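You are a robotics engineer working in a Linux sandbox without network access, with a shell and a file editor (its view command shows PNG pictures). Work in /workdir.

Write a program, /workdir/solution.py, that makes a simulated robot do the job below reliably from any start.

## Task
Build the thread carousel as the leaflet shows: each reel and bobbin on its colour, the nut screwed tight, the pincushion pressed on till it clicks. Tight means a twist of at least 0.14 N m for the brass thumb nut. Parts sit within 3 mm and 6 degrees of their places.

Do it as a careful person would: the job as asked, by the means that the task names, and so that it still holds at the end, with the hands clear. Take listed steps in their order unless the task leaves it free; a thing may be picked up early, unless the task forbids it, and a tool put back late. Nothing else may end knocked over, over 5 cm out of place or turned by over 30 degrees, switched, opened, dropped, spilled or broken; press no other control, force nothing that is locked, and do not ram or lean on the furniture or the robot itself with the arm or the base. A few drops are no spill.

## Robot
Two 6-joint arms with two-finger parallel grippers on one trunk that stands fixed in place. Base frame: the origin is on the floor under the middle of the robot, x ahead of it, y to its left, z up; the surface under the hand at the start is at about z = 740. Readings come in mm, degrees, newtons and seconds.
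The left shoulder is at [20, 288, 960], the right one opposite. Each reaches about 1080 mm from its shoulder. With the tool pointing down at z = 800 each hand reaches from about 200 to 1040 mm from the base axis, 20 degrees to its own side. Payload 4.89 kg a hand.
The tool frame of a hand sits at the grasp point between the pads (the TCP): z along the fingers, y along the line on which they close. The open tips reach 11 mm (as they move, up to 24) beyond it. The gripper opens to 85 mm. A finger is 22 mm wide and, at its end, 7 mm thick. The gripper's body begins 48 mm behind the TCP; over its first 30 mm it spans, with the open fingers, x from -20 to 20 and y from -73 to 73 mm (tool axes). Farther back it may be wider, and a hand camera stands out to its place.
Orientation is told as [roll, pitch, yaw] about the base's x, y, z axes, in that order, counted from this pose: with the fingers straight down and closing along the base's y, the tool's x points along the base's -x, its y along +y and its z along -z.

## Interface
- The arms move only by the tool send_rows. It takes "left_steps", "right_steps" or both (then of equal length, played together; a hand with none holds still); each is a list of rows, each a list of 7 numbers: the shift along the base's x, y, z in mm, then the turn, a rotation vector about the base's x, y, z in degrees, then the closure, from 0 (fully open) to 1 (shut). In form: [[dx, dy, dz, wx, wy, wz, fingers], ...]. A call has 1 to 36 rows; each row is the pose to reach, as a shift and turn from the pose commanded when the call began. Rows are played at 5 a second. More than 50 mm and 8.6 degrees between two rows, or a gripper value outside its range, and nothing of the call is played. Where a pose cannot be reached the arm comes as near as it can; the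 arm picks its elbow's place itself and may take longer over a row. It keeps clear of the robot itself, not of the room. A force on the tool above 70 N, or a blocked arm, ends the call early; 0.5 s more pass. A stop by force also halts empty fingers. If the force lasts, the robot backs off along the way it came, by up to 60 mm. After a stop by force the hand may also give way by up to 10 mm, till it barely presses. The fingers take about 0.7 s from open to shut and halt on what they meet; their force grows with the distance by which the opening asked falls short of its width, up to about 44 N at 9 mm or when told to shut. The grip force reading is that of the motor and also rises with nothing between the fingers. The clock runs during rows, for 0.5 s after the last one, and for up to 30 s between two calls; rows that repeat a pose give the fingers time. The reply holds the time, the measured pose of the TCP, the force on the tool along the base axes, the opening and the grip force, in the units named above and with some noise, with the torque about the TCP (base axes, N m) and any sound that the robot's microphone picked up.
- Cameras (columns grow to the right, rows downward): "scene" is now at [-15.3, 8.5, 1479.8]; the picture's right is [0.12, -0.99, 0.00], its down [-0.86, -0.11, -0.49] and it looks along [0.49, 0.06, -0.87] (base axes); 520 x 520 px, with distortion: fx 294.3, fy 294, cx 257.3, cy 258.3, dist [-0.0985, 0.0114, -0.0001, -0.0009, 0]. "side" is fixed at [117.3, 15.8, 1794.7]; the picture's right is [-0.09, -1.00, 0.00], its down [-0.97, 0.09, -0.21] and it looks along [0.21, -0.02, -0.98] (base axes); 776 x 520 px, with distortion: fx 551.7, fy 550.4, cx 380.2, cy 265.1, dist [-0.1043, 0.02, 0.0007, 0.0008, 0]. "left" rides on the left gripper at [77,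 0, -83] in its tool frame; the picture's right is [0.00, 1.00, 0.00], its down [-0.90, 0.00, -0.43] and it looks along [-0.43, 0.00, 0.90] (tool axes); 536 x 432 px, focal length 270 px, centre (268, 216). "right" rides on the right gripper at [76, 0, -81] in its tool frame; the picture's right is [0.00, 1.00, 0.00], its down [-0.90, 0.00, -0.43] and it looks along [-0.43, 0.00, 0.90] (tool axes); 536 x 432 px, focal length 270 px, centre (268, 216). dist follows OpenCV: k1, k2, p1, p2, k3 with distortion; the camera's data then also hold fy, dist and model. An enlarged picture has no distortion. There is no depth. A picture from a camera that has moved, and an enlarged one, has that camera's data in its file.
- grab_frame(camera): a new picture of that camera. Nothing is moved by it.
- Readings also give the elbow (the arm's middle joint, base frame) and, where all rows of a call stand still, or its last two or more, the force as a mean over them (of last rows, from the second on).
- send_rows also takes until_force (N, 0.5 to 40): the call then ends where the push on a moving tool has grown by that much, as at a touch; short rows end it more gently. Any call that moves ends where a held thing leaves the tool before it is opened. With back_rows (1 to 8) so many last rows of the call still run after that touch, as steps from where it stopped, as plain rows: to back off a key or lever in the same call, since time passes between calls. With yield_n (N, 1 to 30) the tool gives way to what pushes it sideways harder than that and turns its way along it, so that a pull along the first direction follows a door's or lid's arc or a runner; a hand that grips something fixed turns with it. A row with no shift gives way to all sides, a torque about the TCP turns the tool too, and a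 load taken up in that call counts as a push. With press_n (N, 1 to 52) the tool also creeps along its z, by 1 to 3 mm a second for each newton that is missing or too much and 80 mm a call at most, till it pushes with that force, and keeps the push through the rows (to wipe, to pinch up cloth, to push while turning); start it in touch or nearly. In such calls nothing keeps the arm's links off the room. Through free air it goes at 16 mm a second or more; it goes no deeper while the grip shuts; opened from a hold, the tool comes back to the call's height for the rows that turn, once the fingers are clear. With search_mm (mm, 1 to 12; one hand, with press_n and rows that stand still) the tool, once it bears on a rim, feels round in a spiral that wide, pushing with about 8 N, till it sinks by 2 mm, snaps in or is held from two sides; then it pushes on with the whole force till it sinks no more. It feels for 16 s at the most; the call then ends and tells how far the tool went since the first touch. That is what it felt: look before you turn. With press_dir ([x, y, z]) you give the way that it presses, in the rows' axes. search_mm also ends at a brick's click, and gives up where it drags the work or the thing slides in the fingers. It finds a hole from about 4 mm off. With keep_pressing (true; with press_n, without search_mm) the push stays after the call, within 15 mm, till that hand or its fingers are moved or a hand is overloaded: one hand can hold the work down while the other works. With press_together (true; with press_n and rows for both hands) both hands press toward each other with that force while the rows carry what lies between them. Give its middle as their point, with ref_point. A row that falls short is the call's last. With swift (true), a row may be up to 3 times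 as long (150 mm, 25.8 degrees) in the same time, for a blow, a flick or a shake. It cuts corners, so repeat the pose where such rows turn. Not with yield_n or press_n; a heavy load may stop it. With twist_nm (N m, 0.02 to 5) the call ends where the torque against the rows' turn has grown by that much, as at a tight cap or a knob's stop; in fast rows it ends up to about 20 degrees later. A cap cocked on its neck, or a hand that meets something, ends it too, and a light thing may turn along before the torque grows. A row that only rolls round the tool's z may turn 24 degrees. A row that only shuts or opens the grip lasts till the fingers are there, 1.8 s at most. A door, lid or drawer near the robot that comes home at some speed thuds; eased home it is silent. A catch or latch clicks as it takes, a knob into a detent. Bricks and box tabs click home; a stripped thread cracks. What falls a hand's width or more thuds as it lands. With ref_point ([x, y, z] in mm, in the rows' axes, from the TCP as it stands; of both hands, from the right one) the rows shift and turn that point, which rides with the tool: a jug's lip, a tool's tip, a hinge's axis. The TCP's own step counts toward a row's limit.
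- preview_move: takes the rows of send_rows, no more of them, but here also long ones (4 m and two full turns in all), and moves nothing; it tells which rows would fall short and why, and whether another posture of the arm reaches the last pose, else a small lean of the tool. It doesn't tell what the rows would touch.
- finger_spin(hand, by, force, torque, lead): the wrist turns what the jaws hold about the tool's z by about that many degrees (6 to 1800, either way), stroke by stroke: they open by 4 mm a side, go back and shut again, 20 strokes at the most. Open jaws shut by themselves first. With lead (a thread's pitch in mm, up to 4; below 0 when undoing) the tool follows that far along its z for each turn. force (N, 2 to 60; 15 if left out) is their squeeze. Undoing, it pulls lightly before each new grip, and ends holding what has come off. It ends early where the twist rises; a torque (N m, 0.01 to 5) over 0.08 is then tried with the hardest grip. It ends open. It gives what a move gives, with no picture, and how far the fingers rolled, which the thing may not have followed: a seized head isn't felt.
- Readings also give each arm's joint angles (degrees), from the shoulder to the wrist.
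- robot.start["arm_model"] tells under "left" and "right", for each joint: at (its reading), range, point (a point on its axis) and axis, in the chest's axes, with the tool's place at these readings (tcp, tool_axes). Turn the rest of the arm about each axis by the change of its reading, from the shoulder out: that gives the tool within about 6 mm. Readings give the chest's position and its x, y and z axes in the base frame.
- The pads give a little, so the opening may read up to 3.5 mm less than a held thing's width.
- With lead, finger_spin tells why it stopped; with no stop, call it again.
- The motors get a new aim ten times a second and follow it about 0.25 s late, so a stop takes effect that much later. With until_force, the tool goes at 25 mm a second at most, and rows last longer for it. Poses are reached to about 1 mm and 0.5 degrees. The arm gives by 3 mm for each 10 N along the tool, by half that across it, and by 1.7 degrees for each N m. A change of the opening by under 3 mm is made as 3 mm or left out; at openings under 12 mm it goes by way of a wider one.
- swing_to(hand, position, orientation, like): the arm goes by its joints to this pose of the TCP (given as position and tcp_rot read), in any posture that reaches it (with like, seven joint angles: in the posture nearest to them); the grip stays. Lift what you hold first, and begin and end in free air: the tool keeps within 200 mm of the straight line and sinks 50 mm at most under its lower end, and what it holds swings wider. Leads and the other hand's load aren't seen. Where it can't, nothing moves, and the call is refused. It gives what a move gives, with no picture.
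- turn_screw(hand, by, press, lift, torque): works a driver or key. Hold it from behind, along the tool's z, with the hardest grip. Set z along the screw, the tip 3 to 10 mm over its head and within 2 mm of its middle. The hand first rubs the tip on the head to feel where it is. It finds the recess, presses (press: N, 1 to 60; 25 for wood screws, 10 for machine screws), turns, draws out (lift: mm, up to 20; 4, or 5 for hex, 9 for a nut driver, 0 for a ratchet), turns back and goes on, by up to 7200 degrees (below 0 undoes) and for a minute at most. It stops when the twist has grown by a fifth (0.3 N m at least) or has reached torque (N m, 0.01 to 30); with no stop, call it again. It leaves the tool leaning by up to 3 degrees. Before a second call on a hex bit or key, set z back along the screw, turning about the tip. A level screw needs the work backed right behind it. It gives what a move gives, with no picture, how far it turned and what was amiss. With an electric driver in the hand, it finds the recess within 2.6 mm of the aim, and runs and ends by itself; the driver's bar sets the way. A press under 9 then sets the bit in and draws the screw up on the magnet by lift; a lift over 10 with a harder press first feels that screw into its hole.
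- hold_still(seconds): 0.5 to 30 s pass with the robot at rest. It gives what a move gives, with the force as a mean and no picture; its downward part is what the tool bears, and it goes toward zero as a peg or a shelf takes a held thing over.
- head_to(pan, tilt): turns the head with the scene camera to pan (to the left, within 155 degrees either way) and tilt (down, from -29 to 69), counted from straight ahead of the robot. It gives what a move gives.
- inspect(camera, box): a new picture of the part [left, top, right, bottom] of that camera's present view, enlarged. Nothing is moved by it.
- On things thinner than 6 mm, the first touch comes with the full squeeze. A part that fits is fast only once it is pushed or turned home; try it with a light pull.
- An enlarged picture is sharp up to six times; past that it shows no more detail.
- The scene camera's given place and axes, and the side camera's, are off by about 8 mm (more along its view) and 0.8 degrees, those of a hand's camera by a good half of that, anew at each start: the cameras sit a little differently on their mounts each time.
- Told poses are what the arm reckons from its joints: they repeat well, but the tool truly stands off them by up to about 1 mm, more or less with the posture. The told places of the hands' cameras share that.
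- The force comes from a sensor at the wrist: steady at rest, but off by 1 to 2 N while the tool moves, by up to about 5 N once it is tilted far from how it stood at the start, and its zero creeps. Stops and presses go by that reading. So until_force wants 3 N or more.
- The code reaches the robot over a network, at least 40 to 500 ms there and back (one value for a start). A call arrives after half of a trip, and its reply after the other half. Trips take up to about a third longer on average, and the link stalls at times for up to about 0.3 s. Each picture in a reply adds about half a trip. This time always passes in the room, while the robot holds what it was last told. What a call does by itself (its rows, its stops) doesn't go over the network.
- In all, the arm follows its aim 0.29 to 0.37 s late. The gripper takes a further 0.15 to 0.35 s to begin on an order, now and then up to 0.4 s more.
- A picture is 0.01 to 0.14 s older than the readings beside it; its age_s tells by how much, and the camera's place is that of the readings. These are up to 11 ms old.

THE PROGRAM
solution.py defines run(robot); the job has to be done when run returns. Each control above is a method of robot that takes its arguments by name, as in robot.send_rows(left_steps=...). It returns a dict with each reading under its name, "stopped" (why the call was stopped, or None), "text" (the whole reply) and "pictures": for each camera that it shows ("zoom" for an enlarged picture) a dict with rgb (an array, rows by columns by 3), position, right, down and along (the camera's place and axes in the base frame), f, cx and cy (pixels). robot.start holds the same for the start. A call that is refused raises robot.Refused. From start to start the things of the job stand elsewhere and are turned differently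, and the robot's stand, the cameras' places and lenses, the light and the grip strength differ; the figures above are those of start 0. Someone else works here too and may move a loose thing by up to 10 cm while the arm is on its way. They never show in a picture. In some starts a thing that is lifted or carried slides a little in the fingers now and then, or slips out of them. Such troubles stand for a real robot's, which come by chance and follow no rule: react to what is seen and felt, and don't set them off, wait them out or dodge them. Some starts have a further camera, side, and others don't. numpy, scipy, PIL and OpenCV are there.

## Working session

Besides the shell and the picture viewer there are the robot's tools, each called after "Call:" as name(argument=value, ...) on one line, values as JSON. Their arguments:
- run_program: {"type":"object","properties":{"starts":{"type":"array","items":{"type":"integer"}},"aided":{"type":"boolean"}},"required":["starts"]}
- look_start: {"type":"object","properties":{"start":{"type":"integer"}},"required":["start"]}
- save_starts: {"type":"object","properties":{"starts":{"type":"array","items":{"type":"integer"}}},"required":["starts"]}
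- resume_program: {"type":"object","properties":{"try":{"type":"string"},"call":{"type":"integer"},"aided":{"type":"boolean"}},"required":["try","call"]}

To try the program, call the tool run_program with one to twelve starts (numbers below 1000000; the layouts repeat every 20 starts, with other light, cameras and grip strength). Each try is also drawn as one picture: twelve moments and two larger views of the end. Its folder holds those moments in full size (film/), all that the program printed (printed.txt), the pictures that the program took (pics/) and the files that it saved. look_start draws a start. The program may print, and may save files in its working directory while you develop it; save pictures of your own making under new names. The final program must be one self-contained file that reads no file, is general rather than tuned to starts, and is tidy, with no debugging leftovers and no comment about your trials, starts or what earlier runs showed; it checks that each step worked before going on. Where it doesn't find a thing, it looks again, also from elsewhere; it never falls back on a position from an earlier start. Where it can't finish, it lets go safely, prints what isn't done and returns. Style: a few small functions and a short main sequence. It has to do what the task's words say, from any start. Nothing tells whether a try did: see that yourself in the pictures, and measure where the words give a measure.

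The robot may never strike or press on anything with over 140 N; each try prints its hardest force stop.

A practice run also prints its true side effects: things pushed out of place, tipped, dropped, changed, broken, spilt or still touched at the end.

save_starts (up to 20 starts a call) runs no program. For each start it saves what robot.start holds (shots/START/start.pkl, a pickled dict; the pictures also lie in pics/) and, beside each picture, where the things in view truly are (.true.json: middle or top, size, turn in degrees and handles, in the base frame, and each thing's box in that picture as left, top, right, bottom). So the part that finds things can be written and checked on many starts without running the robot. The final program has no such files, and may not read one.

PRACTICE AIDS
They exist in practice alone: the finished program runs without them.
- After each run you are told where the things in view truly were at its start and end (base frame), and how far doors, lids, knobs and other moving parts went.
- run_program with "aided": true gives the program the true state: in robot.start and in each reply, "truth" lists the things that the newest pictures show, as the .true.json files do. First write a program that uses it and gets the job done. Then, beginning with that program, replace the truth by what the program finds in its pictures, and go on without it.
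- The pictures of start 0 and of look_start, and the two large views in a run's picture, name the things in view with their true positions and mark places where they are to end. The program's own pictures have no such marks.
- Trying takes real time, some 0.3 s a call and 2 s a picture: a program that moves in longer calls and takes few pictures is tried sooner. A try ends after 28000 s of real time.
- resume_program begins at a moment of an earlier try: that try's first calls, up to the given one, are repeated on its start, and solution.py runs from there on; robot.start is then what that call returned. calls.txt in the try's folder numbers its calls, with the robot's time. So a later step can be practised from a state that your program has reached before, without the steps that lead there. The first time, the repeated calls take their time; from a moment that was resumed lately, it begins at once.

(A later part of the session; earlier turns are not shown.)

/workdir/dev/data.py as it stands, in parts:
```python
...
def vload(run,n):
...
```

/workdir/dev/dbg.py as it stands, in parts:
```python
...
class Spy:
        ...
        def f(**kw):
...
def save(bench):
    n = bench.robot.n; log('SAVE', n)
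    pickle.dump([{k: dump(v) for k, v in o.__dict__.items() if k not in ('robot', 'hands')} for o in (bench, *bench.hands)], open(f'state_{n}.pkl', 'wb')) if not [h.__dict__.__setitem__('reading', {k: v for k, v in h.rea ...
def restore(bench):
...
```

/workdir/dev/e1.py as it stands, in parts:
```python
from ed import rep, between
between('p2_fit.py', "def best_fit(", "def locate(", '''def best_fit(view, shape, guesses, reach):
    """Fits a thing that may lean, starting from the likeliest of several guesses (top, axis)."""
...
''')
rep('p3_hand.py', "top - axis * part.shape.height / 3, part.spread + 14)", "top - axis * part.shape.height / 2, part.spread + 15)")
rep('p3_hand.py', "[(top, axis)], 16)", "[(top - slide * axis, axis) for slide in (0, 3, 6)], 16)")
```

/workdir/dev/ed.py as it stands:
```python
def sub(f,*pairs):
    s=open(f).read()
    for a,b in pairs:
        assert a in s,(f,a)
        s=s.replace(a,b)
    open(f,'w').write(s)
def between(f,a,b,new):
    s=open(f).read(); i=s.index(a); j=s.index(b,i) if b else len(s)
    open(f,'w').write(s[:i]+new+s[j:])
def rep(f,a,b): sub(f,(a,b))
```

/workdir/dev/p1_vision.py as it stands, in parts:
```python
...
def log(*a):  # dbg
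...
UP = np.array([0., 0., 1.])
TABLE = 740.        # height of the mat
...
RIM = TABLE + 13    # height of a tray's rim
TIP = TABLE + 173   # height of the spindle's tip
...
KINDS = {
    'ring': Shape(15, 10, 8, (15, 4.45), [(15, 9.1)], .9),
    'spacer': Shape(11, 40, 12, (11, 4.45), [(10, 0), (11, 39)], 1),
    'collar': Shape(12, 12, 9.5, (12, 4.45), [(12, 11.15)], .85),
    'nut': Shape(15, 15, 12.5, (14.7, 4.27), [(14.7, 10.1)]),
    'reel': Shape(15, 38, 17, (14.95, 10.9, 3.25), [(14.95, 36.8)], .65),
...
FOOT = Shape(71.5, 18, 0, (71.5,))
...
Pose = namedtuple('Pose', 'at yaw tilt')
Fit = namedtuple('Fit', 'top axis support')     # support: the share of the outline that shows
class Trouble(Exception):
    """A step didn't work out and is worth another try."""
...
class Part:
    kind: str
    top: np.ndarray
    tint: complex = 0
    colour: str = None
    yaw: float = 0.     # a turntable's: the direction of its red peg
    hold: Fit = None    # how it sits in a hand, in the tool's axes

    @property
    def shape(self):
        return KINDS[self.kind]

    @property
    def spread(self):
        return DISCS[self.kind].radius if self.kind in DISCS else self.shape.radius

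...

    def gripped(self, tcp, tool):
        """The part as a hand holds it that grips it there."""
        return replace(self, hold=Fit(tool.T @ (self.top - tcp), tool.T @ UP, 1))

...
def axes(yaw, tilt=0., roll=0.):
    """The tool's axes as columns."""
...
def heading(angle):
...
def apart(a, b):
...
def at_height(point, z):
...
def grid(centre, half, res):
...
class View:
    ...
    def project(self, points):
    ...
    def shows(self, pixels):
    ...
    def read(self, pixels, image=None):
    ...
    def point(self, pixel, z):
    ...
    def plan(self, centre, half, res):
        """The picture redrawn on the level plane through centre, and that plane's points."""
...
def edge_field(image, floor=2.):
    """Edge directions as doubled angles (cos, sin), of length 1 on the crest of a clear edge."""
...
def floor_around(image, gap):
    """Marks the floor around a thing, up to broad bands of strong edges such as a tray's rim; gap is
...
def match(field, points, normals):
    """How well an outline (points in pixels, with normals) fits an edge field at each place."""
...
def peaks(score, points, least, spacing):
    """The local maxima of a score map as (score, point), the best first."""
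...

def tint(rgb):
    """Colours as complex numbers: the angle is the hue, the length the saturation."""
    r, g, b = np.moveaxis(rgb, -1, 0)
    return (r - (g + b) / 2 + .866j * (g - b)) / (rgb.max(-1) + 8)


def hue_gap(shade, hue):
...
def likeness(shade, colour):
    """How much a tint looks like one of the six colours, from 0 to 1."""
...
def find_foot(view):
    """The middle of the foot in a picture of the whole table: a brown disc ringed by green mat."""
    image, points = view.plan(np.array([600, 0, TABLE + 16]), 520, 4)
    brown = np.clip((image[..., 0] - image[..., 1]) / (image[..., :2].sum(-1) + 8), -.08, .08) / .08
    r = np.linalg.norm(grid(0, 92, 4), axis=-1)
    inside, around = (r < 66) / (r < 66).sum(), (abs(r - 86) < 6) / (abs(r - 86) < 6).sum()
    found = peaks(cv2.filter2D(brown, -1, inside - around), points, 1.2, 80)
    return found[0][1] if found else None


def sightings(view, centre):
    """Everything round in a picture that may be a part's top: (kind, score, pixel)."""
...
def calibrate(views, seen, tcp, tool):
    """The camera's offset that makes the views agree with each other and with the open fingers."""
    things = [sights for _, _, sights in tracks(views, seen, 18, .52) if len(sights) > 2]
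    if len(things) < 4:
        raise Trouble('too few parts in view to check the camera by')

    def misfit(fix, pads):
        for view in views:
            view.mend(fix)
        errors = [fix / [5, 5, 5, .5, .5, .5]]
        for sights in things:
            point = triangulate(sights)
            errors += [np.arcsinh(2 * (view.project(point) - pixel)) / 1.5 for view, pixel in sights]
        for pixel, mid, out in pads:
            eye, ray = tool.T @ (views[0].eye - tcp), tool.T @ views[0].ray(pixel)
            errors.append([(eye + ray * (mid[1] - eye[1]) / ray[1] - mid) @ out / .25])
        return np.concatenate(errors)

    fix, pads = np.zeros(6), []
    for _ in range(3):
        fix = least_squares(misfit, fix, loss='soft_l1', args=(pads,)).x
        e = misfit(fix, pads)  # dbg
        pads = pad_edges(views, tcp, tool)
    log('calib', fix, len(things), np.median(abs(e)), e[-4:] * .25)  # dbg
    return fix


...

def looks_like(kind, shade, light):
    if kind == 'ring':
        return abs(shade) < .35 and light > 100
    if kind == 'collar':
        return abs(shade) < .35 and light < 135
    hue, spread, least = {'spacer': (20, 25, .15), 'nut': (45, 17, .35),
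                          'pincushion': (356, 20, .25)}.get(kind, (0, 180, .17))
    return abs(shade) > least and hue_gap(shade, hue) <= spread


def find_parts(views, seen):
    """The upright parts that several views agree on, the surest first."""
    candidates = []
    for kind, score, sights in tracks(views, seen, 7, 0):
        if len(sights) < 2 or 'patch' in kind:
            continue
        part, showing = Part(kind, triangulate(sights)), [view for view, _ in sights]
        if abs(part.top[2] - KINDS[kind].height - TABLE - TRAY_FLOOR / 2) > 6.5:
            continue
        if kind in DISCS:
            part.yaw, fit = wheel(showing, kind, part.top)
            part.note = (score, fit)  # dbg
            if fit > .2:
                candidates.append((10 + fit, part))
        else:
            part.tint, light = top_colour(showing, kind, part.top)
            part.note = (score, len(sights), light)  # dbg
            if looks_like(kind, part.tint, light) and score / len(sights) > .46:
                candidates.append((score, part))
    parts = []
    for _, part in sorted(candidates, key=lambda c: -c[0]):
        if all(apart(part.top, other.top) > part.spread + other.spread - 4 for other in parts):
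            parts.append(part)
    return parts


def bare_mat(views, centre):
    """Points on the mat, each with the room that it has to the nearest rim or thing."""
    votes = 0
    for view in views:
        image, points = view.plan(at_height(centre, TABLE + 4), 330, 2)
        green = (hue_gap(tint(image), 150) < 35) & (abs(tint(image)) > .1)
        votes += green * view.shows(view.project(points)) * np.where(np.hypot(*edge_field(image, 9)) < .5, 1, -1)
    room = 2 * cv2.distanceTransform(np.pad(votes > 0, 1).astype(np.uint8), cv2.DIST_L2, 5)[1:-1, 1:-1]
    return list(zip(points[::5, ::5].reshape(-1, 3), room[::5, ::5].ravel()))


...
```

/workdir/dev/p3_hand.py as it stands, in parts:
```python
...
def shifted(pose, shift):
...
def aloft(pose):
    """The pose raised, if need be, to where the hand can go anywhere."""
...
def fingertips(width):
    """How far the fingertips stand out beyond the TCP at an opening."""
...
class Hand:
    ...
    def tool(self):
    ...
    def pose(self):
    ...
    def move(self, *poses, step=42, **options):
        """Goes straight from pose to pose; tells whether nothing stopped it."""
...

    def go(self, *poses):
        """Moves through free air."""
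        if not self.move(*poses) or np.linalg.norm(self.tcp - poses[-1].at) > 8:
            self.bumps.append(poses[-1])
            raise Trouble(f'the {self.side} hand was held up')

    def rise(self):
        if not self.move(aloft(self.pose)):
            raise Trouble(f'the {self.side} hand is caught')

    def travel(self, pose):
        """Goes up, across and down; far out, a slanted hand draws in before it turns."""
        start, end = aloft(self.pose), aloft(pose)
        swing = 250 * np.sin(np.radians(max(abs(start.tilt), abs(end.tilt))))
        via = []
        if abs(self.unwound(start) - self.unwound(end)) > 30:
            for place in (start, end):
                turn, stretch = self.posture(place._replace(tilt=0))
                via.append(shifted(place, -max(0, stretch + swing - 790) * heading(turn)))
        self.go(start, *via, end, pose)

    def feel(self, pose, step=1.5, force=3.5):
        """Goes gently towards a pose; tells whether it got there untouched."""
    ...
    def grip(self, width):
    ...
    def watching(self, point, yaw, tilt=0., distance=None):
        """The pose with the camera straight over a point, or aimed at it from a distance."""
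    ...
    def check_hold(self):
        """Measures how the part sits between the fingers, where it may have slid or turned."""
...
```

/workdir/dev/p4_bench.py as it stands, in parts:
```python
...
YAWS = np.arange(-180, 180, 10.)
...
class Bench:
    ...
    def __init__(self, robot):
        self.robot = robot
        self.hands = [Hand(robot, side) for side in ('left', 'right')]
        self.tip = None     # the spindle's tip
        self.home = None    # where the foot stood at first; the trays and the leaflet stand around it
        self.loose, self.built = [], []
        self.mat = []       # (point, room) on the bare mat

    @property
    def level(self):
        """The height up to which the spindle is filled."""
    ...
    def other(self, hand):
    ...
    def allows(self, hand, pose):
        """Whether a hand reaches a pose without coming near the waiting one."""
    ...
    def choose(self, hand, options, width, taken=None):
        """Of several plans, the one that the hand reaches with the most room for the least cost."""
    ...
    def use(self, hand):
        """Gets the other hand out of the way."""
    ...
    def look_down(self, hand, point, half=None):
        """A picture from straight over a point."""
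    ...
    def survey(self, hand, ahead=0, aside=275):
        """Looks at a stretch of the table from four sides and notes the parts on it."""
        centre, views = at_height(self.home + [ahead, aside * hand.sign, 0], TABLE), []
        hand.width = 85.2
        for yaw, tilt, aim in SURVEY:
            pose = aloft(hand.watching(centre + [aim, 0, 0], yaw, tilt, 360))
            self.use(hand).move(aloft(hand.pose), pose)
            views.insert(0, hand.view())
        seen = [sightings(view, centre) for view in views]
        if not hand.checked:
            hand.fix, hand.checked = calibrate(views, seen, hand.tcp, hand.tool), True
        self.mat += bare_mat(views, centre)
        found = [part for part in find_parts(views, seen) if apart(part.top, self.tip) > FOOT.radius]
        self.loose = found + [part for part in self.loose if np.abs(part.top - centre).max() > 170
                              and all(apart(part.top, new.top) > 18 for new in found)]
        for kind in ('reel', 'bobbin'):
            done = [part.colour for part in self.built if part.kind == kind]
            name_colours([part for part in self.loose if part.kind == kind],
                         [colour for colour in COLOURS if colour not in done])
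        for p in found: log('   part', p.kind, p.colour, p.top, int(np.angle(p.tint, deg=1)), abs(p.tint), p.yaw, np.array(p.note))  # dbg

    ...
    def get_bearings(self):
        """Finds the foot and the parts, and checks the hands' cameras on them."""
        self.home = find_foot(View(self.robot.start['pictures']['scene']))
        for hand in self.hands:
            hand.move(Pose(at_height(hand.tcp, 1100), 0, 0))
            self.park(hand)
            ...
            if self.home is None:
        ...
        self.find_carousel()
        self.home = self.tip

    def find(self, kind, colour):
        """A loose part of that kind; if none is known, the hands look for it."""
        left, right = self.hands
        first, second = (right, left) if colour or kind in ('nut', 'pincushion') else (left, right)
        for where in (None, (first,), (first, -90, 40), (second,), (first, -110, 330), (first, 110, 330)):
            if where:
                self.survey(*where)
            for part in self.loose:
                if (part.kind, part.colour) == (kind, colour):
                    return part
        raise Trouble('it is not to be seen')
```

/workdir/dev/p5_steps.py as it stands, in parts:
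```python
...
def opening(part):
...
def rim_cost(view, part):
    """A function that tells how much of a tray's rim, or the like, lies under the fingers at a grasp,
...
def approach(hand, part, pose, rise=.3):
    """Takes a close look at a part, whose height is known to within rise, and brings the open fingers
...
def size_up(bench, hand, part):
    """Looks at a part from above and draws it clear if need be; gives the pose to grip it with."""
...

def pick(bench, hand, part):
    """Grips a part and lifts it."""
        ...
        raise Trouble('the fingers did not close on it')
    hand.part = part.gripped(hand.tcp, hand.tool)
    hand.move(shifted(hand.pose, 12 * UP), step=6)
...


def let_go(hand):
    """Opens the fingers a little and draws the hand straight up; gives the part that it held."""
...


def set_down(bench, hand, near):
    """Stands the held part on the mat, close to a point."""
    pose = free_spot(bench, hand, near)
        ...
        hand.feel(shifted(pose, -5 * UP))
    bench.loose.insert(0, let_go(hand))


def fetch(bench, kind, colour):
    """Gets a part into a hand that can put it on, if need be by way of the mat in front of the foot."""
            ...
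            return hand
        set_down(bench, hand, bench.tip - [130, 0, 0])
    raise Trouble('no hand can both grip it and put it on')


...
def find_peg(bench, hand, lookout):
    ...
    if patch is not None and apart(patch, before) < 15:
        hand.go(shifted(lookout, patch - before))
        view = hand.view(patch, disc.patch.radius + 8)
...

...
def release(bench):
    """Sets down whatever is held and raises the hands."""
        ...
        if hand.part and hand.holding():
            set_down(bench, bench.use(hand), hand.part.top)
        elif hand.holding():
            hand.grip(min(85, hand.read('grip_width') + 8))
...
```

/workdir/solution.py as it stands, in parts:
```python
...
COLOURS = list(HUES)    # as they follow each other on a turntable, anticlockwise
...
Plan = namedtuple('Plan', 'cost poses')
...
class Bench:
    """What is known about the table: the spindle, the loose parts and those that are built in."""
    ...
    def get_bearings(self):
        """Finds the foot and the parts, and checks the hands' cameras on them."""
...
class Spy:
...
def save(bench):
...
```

```bash
cd /workdir/runs; grep -B14 -A40 "TROUBLE the small" 024_start40/log.txt | cut -c1-190 | head -64; grep -B16 -A32 "TROUBLE the blue bob" 024_start40/log.txt | grep -v "choose.* 8[78][0-9]\.[0-9]*\]" | cut -c1-190
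```

```text
 459.5    fit [395.32 100.41 846.4 ] [ 0.14 -0.22  0.4 ] 0.69
 459.5 SAVE 288
 459.5 STEP the small turntable
 459.5    choose left 0.0 32.5 [395.19 100.63 969.07] 120.0 0.0
 459.5    choose left 0.0 31.3 [393.17 104.11 971.38] 120.0 20.0
 459.5    choose left 0.0 31.38 [397.2   97.14 971.38] 120.0 -20.0
 459.5    choose left 4.72 8.41 [297.12 380.42 783.5 ] 60.0 20
 459.5    choose right 0.0 32.5 [395.19 100.63 969.07] 0.0 0.0
 459.5    choose right 0.0 31.3 [399.21 100.63 971.38] 0.0 20.0
 459.5    choose right 0.0 31.38 [391.16 100.63 971.38] 0.0 -20.0
 459.5   FETCH left
 459.5    choose left 0.0 99.0 [259.54 442.31 980.  ] 120.0 0
 463.9 TEXT 289 send_rows ["left hand out of reach, approached as far as the arm can: row 9 (row 9: the arm would meet the robot's body; short by 28.0 mm and 0.0 degrees)"]
 463.9   move left [259.54 442.31 980.  ] 120.0 0 err [ 10.36 -26.61  -0.3 ] [ 0.1  0.2 -0.1] F [ 0.4 -0.6  0.4] w 29.7 STOP
 463.9 TROUBLE the small turntable the left hand was held up
 463.9    choose left 0.0 59.4 [359.62 166.01 980.  ] 120.0 0
 466.4   move left [359.62 166.01 980.  ] 120.0 0 err [-0.82 -0.01  0.1 ] [ 0.1  0.  -0.1] F [0.2 0.3 0.2] w 29.7 
 466.4    pic 291
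 466.4    carousel [array([394.68, 100.27, 776.  ])]
 466.4    choose left 0.0 32.5 [394.68 100.27 969.07] 120.0 0.0
 466.4    choose left 0.0 31.3 [392.67 103.75 971.38] 120.0 20.0
 466.4    choose left 0.0 31.38 [396.69  96.78 971.38] 120.0 -20.0
 466.4    choose left 4.72 8.41 [297.12 380.42 783.5 ] 60.0 20
 466.4    choose right 0.0 32.5 [394.68 100.27 969.07] 0.0 0.0
 466.4    choose right 0.0 31.3 [398.7  100.27 971.38] 0.0 20.0
 466.4    choose right 0.0 31.38 [390.65 100.27 971.38] 0.0 -20.0
 466.4   FETCH left
 466.4    choose left 0.24 99.0 [284.05 450.53 980.  ] 100.0 0
 470.7   move left [284.05 450.53 980.  ] 100.0 0 err [-0.55  0.27  0.4 ] [-0.1  0.   0.2] F [-0.1 -1.1  0. ] w 29.7 
 470.7    pic 293
 470.7    spot 10.9 [(0.69, array([-0.32, -0.17,  0.  ])), (0.26, array([2.83, 4.86, 0.  ]))]
 470.7    fit [294.82 376.7  771.19] [-0.29 -0.23  0.07] 0.87
 470.7    choose left 0.0 32.5 [394.68 100.27 969.07] 100.0 0.0
 470.7    choose left 0.0 31.38 [393.98 104.23 971.38] 100.0 20.0
 470.7    choose left 0.0 31.3 [395.38  96.3  971.38] 100.0 -20.0
 470.7    choose left 4.48 8.41 [296.83 380.19 783.57] 60.0 20
 475.0   move left [296.83 380.19 819.57] 60.0 20 err [0.37 0.51 0.33] [-0.1 -0.1  0. ] F [-1.  -0.4 -0.2] w 29.7 
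 475.0    pic 295
 475.0    spot 10.9 [(0.62, array([ 0.09, -0.02,  0.  ])), (0.18, array([-3.6 , -4.43,  0.  ]))]
 475.0    fit [295.06 376.64 771.44] [ 0.24 -0.06  0.25] 0.66
 477.0   move left [297.07 380.13 800.82] 60.0 20 err [-0.37  0.27  0.18] [-0.1 -0.1  0.1] F [-0.3 -0.2  0.7] w 29.7 
 479.3   move left [297.07 380.13 783.82] 60.0 20 err [0.03 0.47 0.08] [-0.1 -0.1  0. ] F [-0.5  0.   0.8] w 29.7 
 482.4   move left [297.08 380.3  795.85] 60.0 19.94 err [-0.08  0.4   0.55] [-0.1  -0.14  0.  ] F [ 0.  -0.4 -0.4] w 21.4 
 484.4   move left [297.07 380.38 995.93] 60.0 19.92 err [ 0.23  0.32 -0.13] [-0.1  -0.02  0.1 ] F [-0.1 -0.7 -1. ] w 21.4 
 484.4    pic 301
 484.4    wide 0.57 0.57
 484.4    hold small turntable 0.5 [ 0.19 -0.13 13.02] moved [ 0.22  0.06 -0.21] [ 0.44 -0.04  0.16] [-0.15 -0.34] 0.57
 484.4    choose left 0.0 31.3 [396.96 104.36 971.15] 60.0 20.26
 484.4    choose left 0.0 31.3 [396.96 104.36 971.15] 60.0 20.26
 495.8   move left [477.05 139.07 971.15] 60.0 20.26 err [ 0.05 -0.17  0.15] [-0.1   0.14 -0.1 ] F [-0.7 -0.2 -0.1] w 21.4 
 495.8    pic 303
 495.8    tip [(0.76, array([0.97, 0.26, 0.  ])), (0.27, array([ 4.9 , -3.96,  0.  ]))]
 497.5   move left [386.98 191.07 971.15] 60.0 20.26 err [-0.08  0.23 -0.05] [ 0.   -0.16 -0.1 ] F [-0.2 -0.7 -0.6] w 21.4 
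 497.5    pic 305
 497.5    tip [(0.74, array([0.62, 0.28, 0.  ])), (0.32, array([7.88, 3.08, 0.  ]))]
 662.0   FETCH right
 662.0    choose right 0.0 99.0 [ 467.81 -294.83  980.  ] 40.0 0
 666.5   move right [ 467.81 -294.83  980.  ] 40.0 0 err [-0.31  0.13  0.2 ] [ 0.2 -0.2  0.1] F [ 0.   0.7 -0.6] w 29.0 
 666.5    pic 413
 666.5    spot 10.25 [(0.71, array([0.53, 0.26, 0.  ])), (0.16, array([7.95, 0.01, 0.  ]))]
 666.5    fit [ 410.19 -341.29  752.38] [0.48 0.15 0.02] 0.96
 666.5    choose right 4.87 14.1 [ 410.19 -341.29  766.91] 40.0 0
 670.0   move right [ 410.19 -341.29  798.51] 40.0 0 err [-0.79 -0.71  0.69] [ 0.2 -0.1  0.1] F [0.5 0.2 0.3] w 29.0 
 670.0    pic 415
 670.0    spot 10.25 [(0.75, array([-0.74, -0.65,  0.  ])), (0.22, array([3.09, 2.39, 0.  ]))]
 670.0    fit [ 409.36 -341.99  752.59] [-0.82 -0.7   0.21] 0.89
 672.0   move right [ 409.36 -341.99  779.71] 40.0 0 err [ 0.14 -0.31 -0.31] [ 0.1 -0.1  0.1] F [-0.3  0.7  0.5] w 29.0 
 673.5   move right [ 409.36 -341.99  767.11] 40.0 0 err [-0.06 -0.11  7.49] [ 0.1 -0.1  0.1] F [-0.5  0.9 -0.2] w 29.0 STOP
 673.5 TROUBLE the blue bobbin the hand touched something on its way down
 675.4   move right [ 409.3  -342.1   980.08] 40.1 -0.1 err [ 0.2  -0.1   0.32] [0.1 0.  0. ] F [-0.3  0.1 -1.2] w 29.0 
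 675.4    choose left 0.0 59.4 [469.78  98.64 980.  ] 0.0 0
 677.6   move right [ 400.   -439.07 1060.  ] 0 0 err [0.4  0.27 0.5 ] [-0.1  0.4  0. ] F [ 0.7  0.8 -0.7] w 29.0 
 681.0   move left [469.78  98.64 980.  ] 0.0 0 err [-0.68  0.46 -0.4 ] [-0.1  0.4  0.4] F [-0.2 -0.2  0.1] w 30.0 
 681.0    pic 421
 681.0    carousel [array([395.46, 100.68, 853.5 ]), array([443.91, 212.96, 853.5 ])]
 681.0    choose right 5.39 12.59 [ 409.36 -341.99  767.11] -20.0 0
 681.0   FETCH right
 681.0    choose right 0.0 99.0 [ 483.83 -343.65  980.  ] 0.0 0
 685.7   move left [ 400.    550.93 1060.  ] 0 0 err [-0.3   0.27 -0.2 ] [-0.2  0.3  0.4] F [ 0.4 -0.7  0. ] w 30.0 
 687.5   move right [ 483.83 -343.65  980.  ] 0.0 0 err [ 0.27 -0.15  0.4 ] [-0.1  0.2  0. ] F [-0.2  0.5  0.3] w 29.0 
 687.5    pic 424
 687.5    spot 10.25 [(0.74, array([0.71, 0.25, 0.  ])), (0.19, array([6.69, 4.62, 0.  ]))]
 687.5    fit [ 410.02 -341.85  752.59] [0.66 0.14 0.  ] 0.97
 687.5    choose right 5.39 12.75 [ 410.02 -341.85  767.12] -20.0 0
 691.3   move right [ 410.02 -341.85  798.72] -20.0 0 err [-0.12 -0.75 -0.32] [-0.1  0.3 -0.2] F [ 0.   0.1 -0.3] w 29.0 
 691.3    pic 426
 691.3    spot 10.25 [(0.8, array([-0.45,  0.02,  0.  ])), (0.15, array([-5.35,  1.61,  0.  ]))]
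 691.3    fit [ 409.52 -341.82  752.68] [-0.5   0.03  0.09] 0.96
 693.2   move right [ 409.52 -341.82  779.8 ] -20.0 0 err [ 0.58 -0.28  0.3 ] [-0.1  0.3 -0.2] F [1.  0.4 0.2] w 29.0 
 695.4   move right [ 409.52 -341.82  767.2 ] -20.0 0 err [ 0.28 -0.38 -0.1 ] [ 0.1 -0.1 -0.2] F [ 0.5 -0.1  0.4] w 29.0 
 698.2   move right [ 409.62 -341.96  779.19] -20.07 -0.04 err [ 0.28 -0.14  0.21] [ 0.1  -0.06 -0.13] F [ 0.2  0.4 -1. ] w 20.5 
 700.2   move right [ 409.68 -341.98  980.04] -20.1 -0.05 err [-0.38 -0.02  0.56] [ 0.1  -0.05 -0.1 ] F [-0.1  0.2 -0.7] w 20.5 
```

```bash
cd /workdir/dev; python3 - <<'E'
from ed import rep, between
between('p3_hand.py',"    def go(self, *poses):","    def rise(self)",'''    def go(self, *poses, **options):
        """Moves through free air."""
        if not self.move(*poses, **options) or np.linalg.norm(self.tcp - poses[-1].at) > 8:
            self.bumps.append(poses[-1])
            raise Trouble(f'the {self.side} hand was held up')

''')
rep('p3_hand.py','''        """Goes up, across and down; far out, a slanted hand draws in before it turns."""''','''        """Goes up, across and down, gently where something may stand in the way. Far out, a slanted
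        hand draws in before it turns."""''')
rep('p3_hand.py',"        self.go(start, *via, end, pose)\n","""        drop = max(0, TIP + 35 - pose.at[2])
        self.go(start, *via, end, shifted(pose, drop * UP))
        if drop:
            self.go(pose, step=5, until_force=6)
""")
rep('p5_steps.py',"        hand.go(shifted(lookout, patch - before))","        hand.travel(shifted(lookout, patch - before))")
E
cat > t28.py <<'E'
from p5_steps import *; from data import vload
v=vload('024_start40',413); top=np.array([410.19,-341.29,752.38]); p=Part('bobbin',top)
rim=at_height(top,RIM); im,pts=v.plan(rim,45,.75); raised=~floor_around(im,apart(pts,rim)-10.25)
a=im.astype(np.uint8)[...,::-1]; b=a.copy(); b[raised]=b[raised]//2+np.array([0,0,127],np.uint8)
x=cv2.resize(np.hstack([a,b]),None,fx=4,fy=4)
for y,c in ((40,(255,0,0)),(-20,(0,255,255))):
  for sg in (1,-1):
    q=np.array([[a,sg*b,0] for a,b in ((-11,14.25),(11,14.25),(11,21.75),(-11,21.75))])@axes(y).T
    cv2.polylines(x,[(q[:,1::-1]*4/.75+242).round().astype(np.int32)],True,c)
cv2.imwrite('/tmp/a.png',x); f=rim_cost(v,p)[0]; print([(int(y),round(f(y,0))) for y in YAWS[9:27]])
E
python3 t28.py
```

```text
[(-90, 0), (-80, 0), (-70, 0), (-60, 0), (-50, 0), (-40, 0), (-30, 0), (-20, 0), (-10, 0), (0, 0), (10, 0), (20, 0), (30, 0), (40, 0), (50, 0), (60, 0), (70, 0), (80, 0)]
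```

View /tmp/a.png

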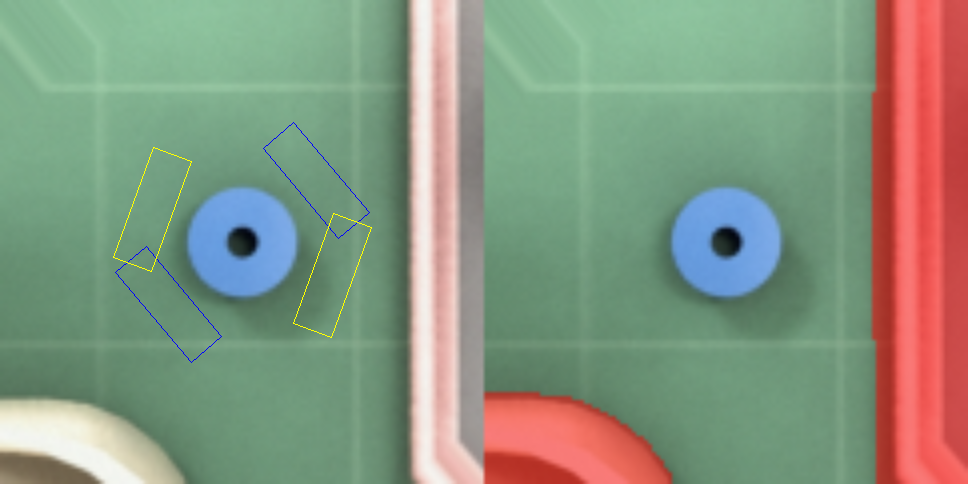

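```bash
cd /workdir/dev; cat > t29.py <<'E'
from p5_steps import *; from data import vload
rows=[]
for run,ns,c in (('023_start6',(197,199,201,203),(832,263,751)),('023_start6',(206,208,210,212),(533,-140,760)),('023_start6',(206,208,210,212),(514,-291,750)),('023_start2',(196,198,200,202),(246,213,760))):
    rows.append(np.hstack([vload(run,n).plan(np.array(c,float),55,.5)[0] for n in ns]))
cv2.imwrite('/tmp/a.png',np.vstack(rows).astype(np.uint8)[...,::-1])
E
python3 t29.py
```

```text
(no output)
```

View /tmp/a.png

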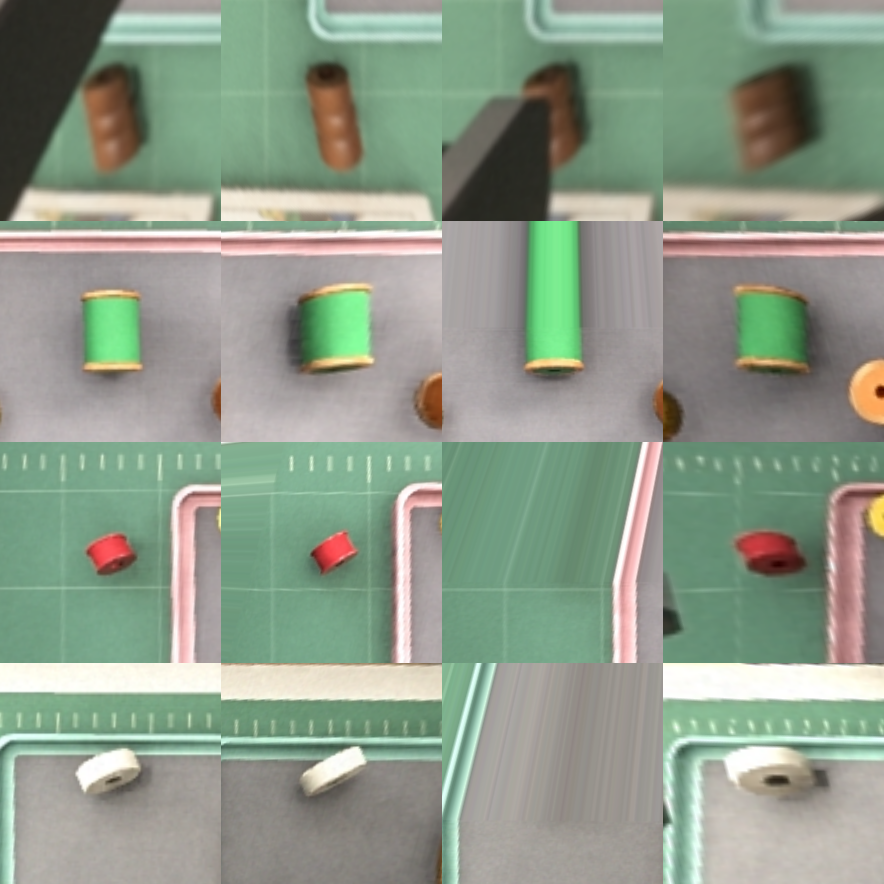

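```bash
cd /workdir/dev; python3 - <<'E'
from ed import rep, between
between('p1_vision.py',"def tint(rgb):","    \"\"\"Colours as",'''def blobs(image, points, inner, outer, least):
    """The places where an image stands out within the radius inner against a ring of radius outer."""
    res = points[1, 0, 0] - points[0, 0, 0]
    r = np.linalg.norm(grid(0, outer + 6, res), axis=-1)
    inside, around = r < inner, abs(r - outer) < 6
    return peaks(cv2.filter2D(image, -1, inside / inside.sum() - around / around.sum()), points, least, outer)


def tint(rgb):
''')
between('p1_vision.py',"    r = np.linalg.norm(grid(0, 92, 4), axis=-1)","    return found[0][1] if found else None","    found = blobs(brown, points, 66, 86, 1.2)\n")
between('p1_vision.py',"def looks_like(kind, shade, light):","def find_parts",'''def looks_like(kind, shade, light):
    if kind in ('ring', 'collar'):
        return (abs(shade) < .35) & (light > 100 if kind == 'ring' else light < 135)
    hue, spread, least = {'spacer': (20, 25, .15), 'nut': (45, 17, .35),
                          'pincushion': (356, 20, .25)}.get(kind, (0, 180, .17))
    return (abs(shade) > least) & (hue_gap(shade, hue) <= spread)


''')
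rep('p1_vision.py',"def bare_mat(views, centre):",'''def specks(views, centre, kind, colour):
    """The spots that have a part's colour and size, whichever way it lies: (score, middle)."""
    size, alike = KINDS[kind], []
    for view in views:
        image, points = view.plan(at_height(centre, TABLE + 3 + size.radius), 250, 2)
        shade, light = tint(image), image.max(-1)
        weight = likeness(shade, colour) if colour else {'ring': light / 200, 'collar': 2 - light / 70}.get(kind, 1.)
        alike.append(weight * looks_like(kind, shade, light) * view.shows(view.project(points)))
    inner, outer = sorted((size.radius, size.height / 2))
    return blobs(np.sort(alike, 0)[1:3].mean(0), points, inner, outer + 12, .15)


def bare_mat(views, centre):''')
E
cat > t30.py <<'E'
from p5_steps import *; from data import vload; import re
for run,ns,c,kind,col in (('023_start6',(197,199,201,203),(832,263,751),'spacer',None),('023_start6',(206,208,210,212),(533,-140,760),'reel','green'),('023_start6',(206,208,210,212),(514,-291,750),'bobbin','red'),('023_start2',(196,198,200,202),(246,213,760),'ring',None),
   ('023_start2',(196,198,200,202),(362,168,760),'collar',None),('023_start6',(197,199,201,203),(860,393,751),'collar',None),('023_start2',(205,207,209,211),(310,-319,760),'nut',None),('023_start2',(205,207,209,211),(354,-287,760),'reel','orange'),('023_start2',(205,207,209,211),(327,-212,760),'bobbin','yellow')):
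    V=[vload(run,n) for n in ns]; home={'6':np.array([666,139,740.]),'2':np.array([407,31,740.])}[run[-1]]
    centre=home+[0,275*(1 if V[0].meta['side']=='left' else -1),0]; c=np.array(c,float)
    parts=[p for p in find_parts(V,[sightings(v,centre) for v in V]) if apart(p.top,c)>8]
    S=[(round(float(s),2),p[:2].round(),round(float(apart(p,c)))) for s,p in specks(V,centre,kind,col) if apart(p,home)>80 and all(apart(p,q.top)>q.spread+6 for q in parts)]
    print(kind,col,len(S),S[:6])
E
python3 t30.py
```

```text
spacer None 3 [(0.99, array([836., 265.]), 4), (0.56, array([426., 271.]), 406), (0.45, array([892., 251.]), 62)]
reel green 37 [(0.96, array([ 531., -139.]), 2), (0.5, array([ 727., -277.]), 237), (0.39, array([ 545., -274.]), 135), (0.38, array([ 484., -277.]), 145), (0.38, array([ 786., -267.]), 283), (0.36, array([ 470., -171.]), 70)]
bobbin red 28 [(0.96, array([ 514., -290.]), 1), (0.81, array([ 733., -252.]), 223), (0.81, array([ 772., -245.]), 262), (0.76, array([ 772., -156.]), 291), (0.73, array([ 772., -194.]), 276), (0.65, array([ 679., -253.]), 170)]
ring None 48 [(0.72, array([609.,  75.]), 388), (0.69, array([195., 141.]), 88), (0.64, array([196., 229.]), 52), (0.62, array([195., 190.]), 56), (0.54, array([197., 473.]), 265), (0.49, array([604., 133.]), 367)]
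collar None 21 [(0.93, array([362., 166.]), 2), (0.57, array([654., 134.]), 294), (0.52, array([599., 512.]), 418), (0.48, array([597.,  98.]), 245), (0.47, array([618., 528.]), 442), (0.44, array([169., 197.]), 195)]
collar None 23 [(1.23, array([858., 394.]), 2), (0.69, array([810., 274.]), 129), (0.49, array([865., 191.]), 202), (0.46, array([865., 635.]), 242), (0.44, array([662., 220.]), 263), (0.41, array([896., 622.]), 232)]
nut None 4 [(0.97, array([ 314., -325.]), 8), (0.54, array([ 467., -482.]), 226), (0.54, array([ 586., -487.]), 323), (0.25, array([ 531., -432.]), 248)]
reel orange 4 [(0.81, array([ 354., -292.]), 5), (0.2, array([646., -45.]), 379), (0.18, array([ 183., -401.]), 205), (0.16, array([ 183., -141.]), 225)]
bobbin yellow 20 [(0.49, array([ 526., -401.]), 275), (0.49, array([ 506., -402.]), 261), (0.42, array([ 330., -215.]), 4), (0.41, array([ 450., -414.]), 236), (0.36, array([ 500., -463.]), 305), (0.34, array([ 554., -468.]), 343)]
```

```bash
cd /workdir/dev; python3 - <<'E'
from ed import rep, between
rep('p1_vision.py',"{'ring': light / 200, 'collar': 2 - light / 70}.get(kind, 1.)","{'ring': (light / 220) ** 2, 'collar': 2 - light / 70}.get(kind, 1.)")
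open('p2_fit.py','a').write('''

def locate_lying(view, shape, middle):
    """The middle and the direction of a thing that lies on its side under the camera, or None."""
    image, points = view.plan(middle, 45, 1)
    field, t, found = edge_field(image), np.linspace(-1, 1, 30)[:, None], []
    for yaw in np.arange(0, 180, 4.):
        normals = heading(yaw + np.array([0, 90]))[:, :2]
        a, b = normals * [[shape.height / 2], [shape.radius]]
        score = match(field, np.vstack([t * b + a, t * b - a, t * a + b, t * a - b]), np.repeat(normals, 60, 0))
        found += [(*peak, yaw) for peak in peaks(score * (apart(points, middle) < 12), points, .25, 20)]
    log('   lying', sorted(found, key=lambda entry: -entry[0])[:1])  # dbg
    score, *place = max(found, key=lambda entry: entry[0], default=[0])
    return place if score > .4 else None
''')
rep('p4_bench.py',"        self.mat = []       # (point, room) on the bare mat\n","""        self.mat = []       # (point, room) on the bare mat
        self.looks = []     # (views, centre) of the latest surveys
        self.source = None  # where the latest part was picked up
""")
rep('p4_bench.py',"        self.mat += bare_mat(views, centre)\n","""        self.mat += bare_mat(views, centre)
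        self.looks = self.looks[-4:] + [(views, centre)]
""")
between('p4_bench.py',"    def find(self, kind, colour):",None,'''    def find(self, kind, colour):
        """A part of that kind that stands loose, or None; if none is known, the hands look for it."""
        left, right = self.hands
        first, second = (right, left) if colour or kind in ('nut', 'pincushion') else (left, right)
        for where in (None, (first,), (first, -90, 40), (second,), (first, -110, 330), (first, 110, 330)):
            if where:
                self.survey(*where)
            for part in self.loose:
                if (part.kind, part.colour) == (kind, colour):
                    return part
        return None

    def find_lying(self, kind, colour):
        """Looks closely at the likeliest spots for a part on its side; gives the hand that saw it, its
        middle and its direction."""
        found = [(score - apart(middle, self.source) / 600, middle)
                 for look in self.looks for score, middle in specks(*look, kind, colour)
                 if apart(middle, self.tip) > FOOT.radius
                 and all(apart(middle, part.top) > part.spread + 6 for part in self.loose)]
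        tried = []
        for _, middle in sorted(found, key=lambda entry: -entry[0]):
            hand = self.hands[int(middle[1] < self.home[1])]
            if len(tried) < 4 and all(apart(middle, old) > 15 for old in tried) and any(
                    self.allows(hand, hand.watching(middle, yaw)) for yaw in YAWS):
                tried.append(middle)
                place = locate_lying(self.look_down(hand, middle, 50), KINDS[kind], middle)
                if place:
                    return hand, *place
        raise Trouble('it is not to be seen')
''')
rep('p4_bench.py',"        self.home = self.tip\n","        self.home = self.source = self.tip\n")
between('p5_steps.py',"def pick(bench","def let_go",'''def lift(hand, part):
    """Shuts the fingers on a part and lifts it."""
    hand.grip(2 * part.shape.radius - 11)
    if abs(hand.read('grip_width') - 2 * part.shape.radius + .5) > 3:
        hand.bumps.append(hand.pose)
        hand.grip(opening(part))
        raise Trouble('the fingers did not close on it')
    hand.part = part.gripped(hand.tcp, hand.tool)
    hand.move(shifted(hand.pose, 12 * UP), step=6)
    hand.move(aloft(hand.pose))


def pick(bench, hand, part):
    """Picks a part up and measures how it is held."""
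    pose = size_up(bench, hand, part)
    there = pose is not None and approach(hand, part, pose)
    bench.loose.remove(part)
    bench.source = part.top
    if not there:
        raise Trouble('it is no longer where it was')
    lift(hand, part)
    hand.check_hold()


''')
rep('p5_steps.py',"def fetch(bench, kind, colour):",'''def stand_up(bench, kind, colour):
    """Takes a part that has fallen on its side at a slant, and stands it on the mat at the other."""
    hand, middle, direction = bench.find_lying(kind, colour)
    part, options = Part(kind, middle), []
    hand.width = opening(part)
    for yaw in (direction, direction + 180):
        tips = at_height(middle, TABLE + 5) + 4 * heading(yaw)
        options.append((0, [Pose(tips - fingertips(hand.width) * axes(yaw, -35)[:, 2], yaw, -35)]))
    poses = bench.choose(hand, options, hand.width).poses
    if not poses:
        raise Trouble('it lies where it cannot be gripped')
    hand.travel(shifted(poses[0], 45 * UP))
    hand.feel(poses[0], 2.5)
    hand.move(shifted(hand.pose, 2 * UP))
    part.axis = -heading(poses[0].yaw)
    part.top = middle + part.axis * part.shape.height / 2
    lift(hand, part)
    set_down(bench, hand, middle)
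    bench.loose.remove(hand_part)


def fetch(bench, kind, colour):''')
rep('p5_steps.py',"    bench.loose.remove(hand_part)\n","")
rep('p5_steps.py','''    """Stands the held part on the mat, close to a point."""''','''    """Stands the held part on the mat, close to a point, and gives it."""''')
rep('p5_steps.py',"    bench.loose.insert(0, let_go(hand))\n","    return let_go(hand)\n")
rep('p5_steps.py',"        set_down(bench, hand, bench.tip - [130, 0, 0])\n","        bench.loose.insert(0, set_down(bench, hand, bench.tip - [130, 0, 0]))\n")
rep('p5_steps.py',"            set_down(bench, bench.use(hand), hand.part.top)\n","            set_down(bench, bench.use(hand), bench.source)\n")
rep('p5_steps.py',"""    for _ in range(3):
        part = bench.find(kind, colour)
""","""    for _ in range(4):
        part = bench.find(kind, colour)
        if part is None:
            stand_up(bench, kind, colour)
            continue
""")
rep('p1_vision.py',"    hold: Fit = None    # how it sits in a hand, in the tool's axes\n","    hold: Fit = None    # how it sits in a hand, in the tool's axes\n")
rep('p1_vision.py','''    def gripped(self, tcp, tool):
        """The part as a hand holds it that grips it there."""
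        return replace(self, hold=Fit(tool.T @ (self.top - tcp), tool.T @ UP, 1))''','''    def gripped(self, tcp, tool, axis=UP):
        """The part as a hand holds it that grips it there."""
        return replace(self, hold=Fit(tool.T @ (self.top - tcp), tool.T @ axis, 1))''')
rep('p5_steps.py',"def lift(hand, part):","def lift(hand, part, axis=UP):")
rep('p5_steps.py',"hand.part = part.gripped(hand.tcp, hand.tool)","hand.part = part.gripped(hand.tcp, hand.tool, axis)")
rep('p5_steps.py',"""    part.axis = -heading(poses[0].yaw)
    part.top = middle + part.axis * part.shape.height / 2
    lift(hand, part)
""","""    axis = -heading(poses[0].yaw)
    part.top = middle + axis * part.shape.height / 2
    lift(hand, part, axis)
""")
rep('dbg.py',"not in ('robot', 'hands')","not in ('robot', 'hands', 'looks')")
E
python3 t30.py; sed -n '/^def let_go/,/^def fetch/p' p5_steps.py
```

```text
spacer None 3 [(0.99, array([836., 265.]), 4), (0.56, array([426., 271.]), 406), (0.45, array([892., 251.]), 62)]
reel green 37 [(0.96, array([ 531., -139.]), 2), (0.5, array([ 727., -277.]), 237), (0.39, array([ 545., -274.]), 135), (0.38, array([ 484., -277.]), 145), (0.38, array([ 786., -267.]), 283), (0.36, array([ 470., -171.]), 70)]
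bobbin red 28 [(0.96, array([ 514., -290.]), 1), (0.81, array([ 733., -252.]), 223), (0.81, array([ 772., -245.]), 262), (0.76, array([ 772., -156.]), 291), (0.73, array([ 772., -194.]), 276), (0.65, array([ 679., -253.]), 170)]
ring None 41 [(0.85, array([609.,  74.]), 388), (0.8, array([196., 141.]), 88), (0.77, array([197., 230.]), 52), (0.74, array([196., 190.]), 55), (0.63, array([605., 134.]), 367), (0.61, array([239., 216.]), 7)]
collar None 21 [(0.93, array([362., 166.]), 2), (0.57, array([654., 134.]), 294), (0.52, array([599., 512.]), 418), (0.48, array([597.,  98.]), 245), (0.47, array([618., 528.]), 442), (0.44, array([169., 197.]), 195)]
collar None 23 [(1.23, array([858., 394.]), 2), (0.69, array([810., 274.]), 129), (0.49, array([865., 191.]), 202), (0.46, array([865., 635.]), 242), (0.44, array([662., 220.]), 263), (0.41, array([896., 622.]), 232)]
nut None 4 [(0.97, array([ 314., -325.]), 8), (0.54, array([ 467., -482.]), 226), (0.54, array([ 586., -487.]), 323), (0.25, array([ 531., -432.]), 248)]
reel orange 4 [(0.81, array([ 354., -292.]), 5), (0.2, array([646., -45.]), 379), (0.18, array([ 183., -401.]), 205), (0.16, array([ 183., -141.]), 225)]
bobbin yellow 20 [(0.49, array([ 526., -401.]), 275), (0.49, array([ 506., -402.]), 261), (0.42, array([ 330., -215.]), 4), (0.41, array([ 450., -414.]), 236), (0.36, array([ 500., -463.]), 305), (0.34, array([ 554., -468.]), 343)]
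def let_go(hand):
    """Opens the fingers a little and draws the hand straight up; gives the part that it held."""
    part, hand.part = hand.part, None
    part.top = hand.tcp + hand.tool @ part.hold.top
    hand.grip(opening(part))
    hand.move(shifted(hand.pose, (part.shape.depth + 4) * UP), step=8)
    hand.rise()
    return part


def set_down(bench, hand, near):
    """Stands the held part on the mat, close to a point, and gives it."""
    pose = free_spot(bench, hand, near)
    hand.travel(aloft(pose))
    if hand.feel(shifted(pose, 12 * UP), 5):
        hand.feel(shifted(pose, -5 * UP))
    return let_go(hand)


def stand_up(bench, kind, colour):
    """Takes a part that has fallen on its side at a slant, and stands it on the mat at the other."""
    hand, middle, direction = bench.find_lying(kind, colour)
    part, options = Part(kind, middle), []
    hand.width = opening(part)
    for yaw in (direction, direction + 180):
        tips = at_height(middle, TABLE + 5) + 4 * heading(yaw)
        options.append((0, [Pose(tips - fingertips(hand.width) * axes(yaw, -35)[:, 2], yaw, -35)]))
    poses = bench.choose(hand, options, hand.width).poses
    if not poses:
        raise Trouble('it lies where it cannot be gripped')
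    hand.travel(shifted(poses[0], 45 * UP))
    hand.feel(poses[0], 2.5)
    hand.move(shifted(hand.pose, 2 * UP))
    axis = -heading(poses[0].yaw)
    part.top = middle + axis * part.shape.height / 2
    lift(hand, part, axis)
    set_down(bench, hand, middle)


def fetch(bench, kind, colour):
```

```bash
cd /workdir/dev; python3 - <<'E'
from ed import rep, between
rep('p5_steps.py','''close to a point, and gives it."""''','''close to a point."""''')
rep('p5_steps.py',"    return let_go(hand)\n","""    part = let_go(hand)
    part.top[2] = TABLE + part.shape.height
    bench.loose.insert(0, part)
""")
rep('p5_steps.py',"        bench.loose.insert(0, set_down(bench, hand, bench.tip - [130, 0, 0]))\n","        set_down(bench, hand, bench.tip - [130, 0, 0])\n")
rep('p5_steps.py',"part, options = Part(kind, middle), []","part, options = Part(kind, middle, colour=colour), []")
rep('p5_steps.py','''    """Takes a part that has fallen on its side at a slant, and stands it on the mat at the other."""''','''    """Grips a part that has fallen on its side, turns it upright and stands it on the mat."""''')
E
cat > x7.py <<'E'

def plan_fitting(*a): return Plan(0, [1])
def run(robot):
    robot = Spy(robot); bench = Bench(robot); bench.get_bearings(); save(bench)
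    rng = np.random.default_rng(int(bench.tip[0]) // 20)
    todo = [('reel', COLOURS[rng.integers(6)]), ('bobbin', COLOURS[rng.integers(6)]), ('spacer', None), (['collar', 'nut'][rng.integers(2)], None)]
    for kind, colour in todo:
        log('STEP', kind, colour)
        try:
            bench.built = []
            hand = fetch(bench, kind, colour); part = hand.part
            for yaw in hand.pose.yaw + np.array([0, 30, -30, 60, -60, 90, -90]):
                pose = Pose(at_height(bench.source, 800), yaw, hand.pose.tilt - 85)
                if hand.pose.tilt < 30: pose = pose._replace(tilt=65, at=pose.at + 30 * UP)
                if bench.choose(hand, [(0, [pose])], 40).poses: break
            hand.travel(pose); hand.part = None; hand.grip(opening(part)); hand.rise(); log('LAID')
            bench.built = [Part('spacer', bench.tip)]
            hand = fetch(bench, kind, colour); log('GOT', hand.part.hold)
            release(bench)
        except Trouble as t:
            log('TROUBLE', t); release(bench)
E
python3 build.py dev; cat x7.py >> ../solution.py
```

```text
1491 lines
```

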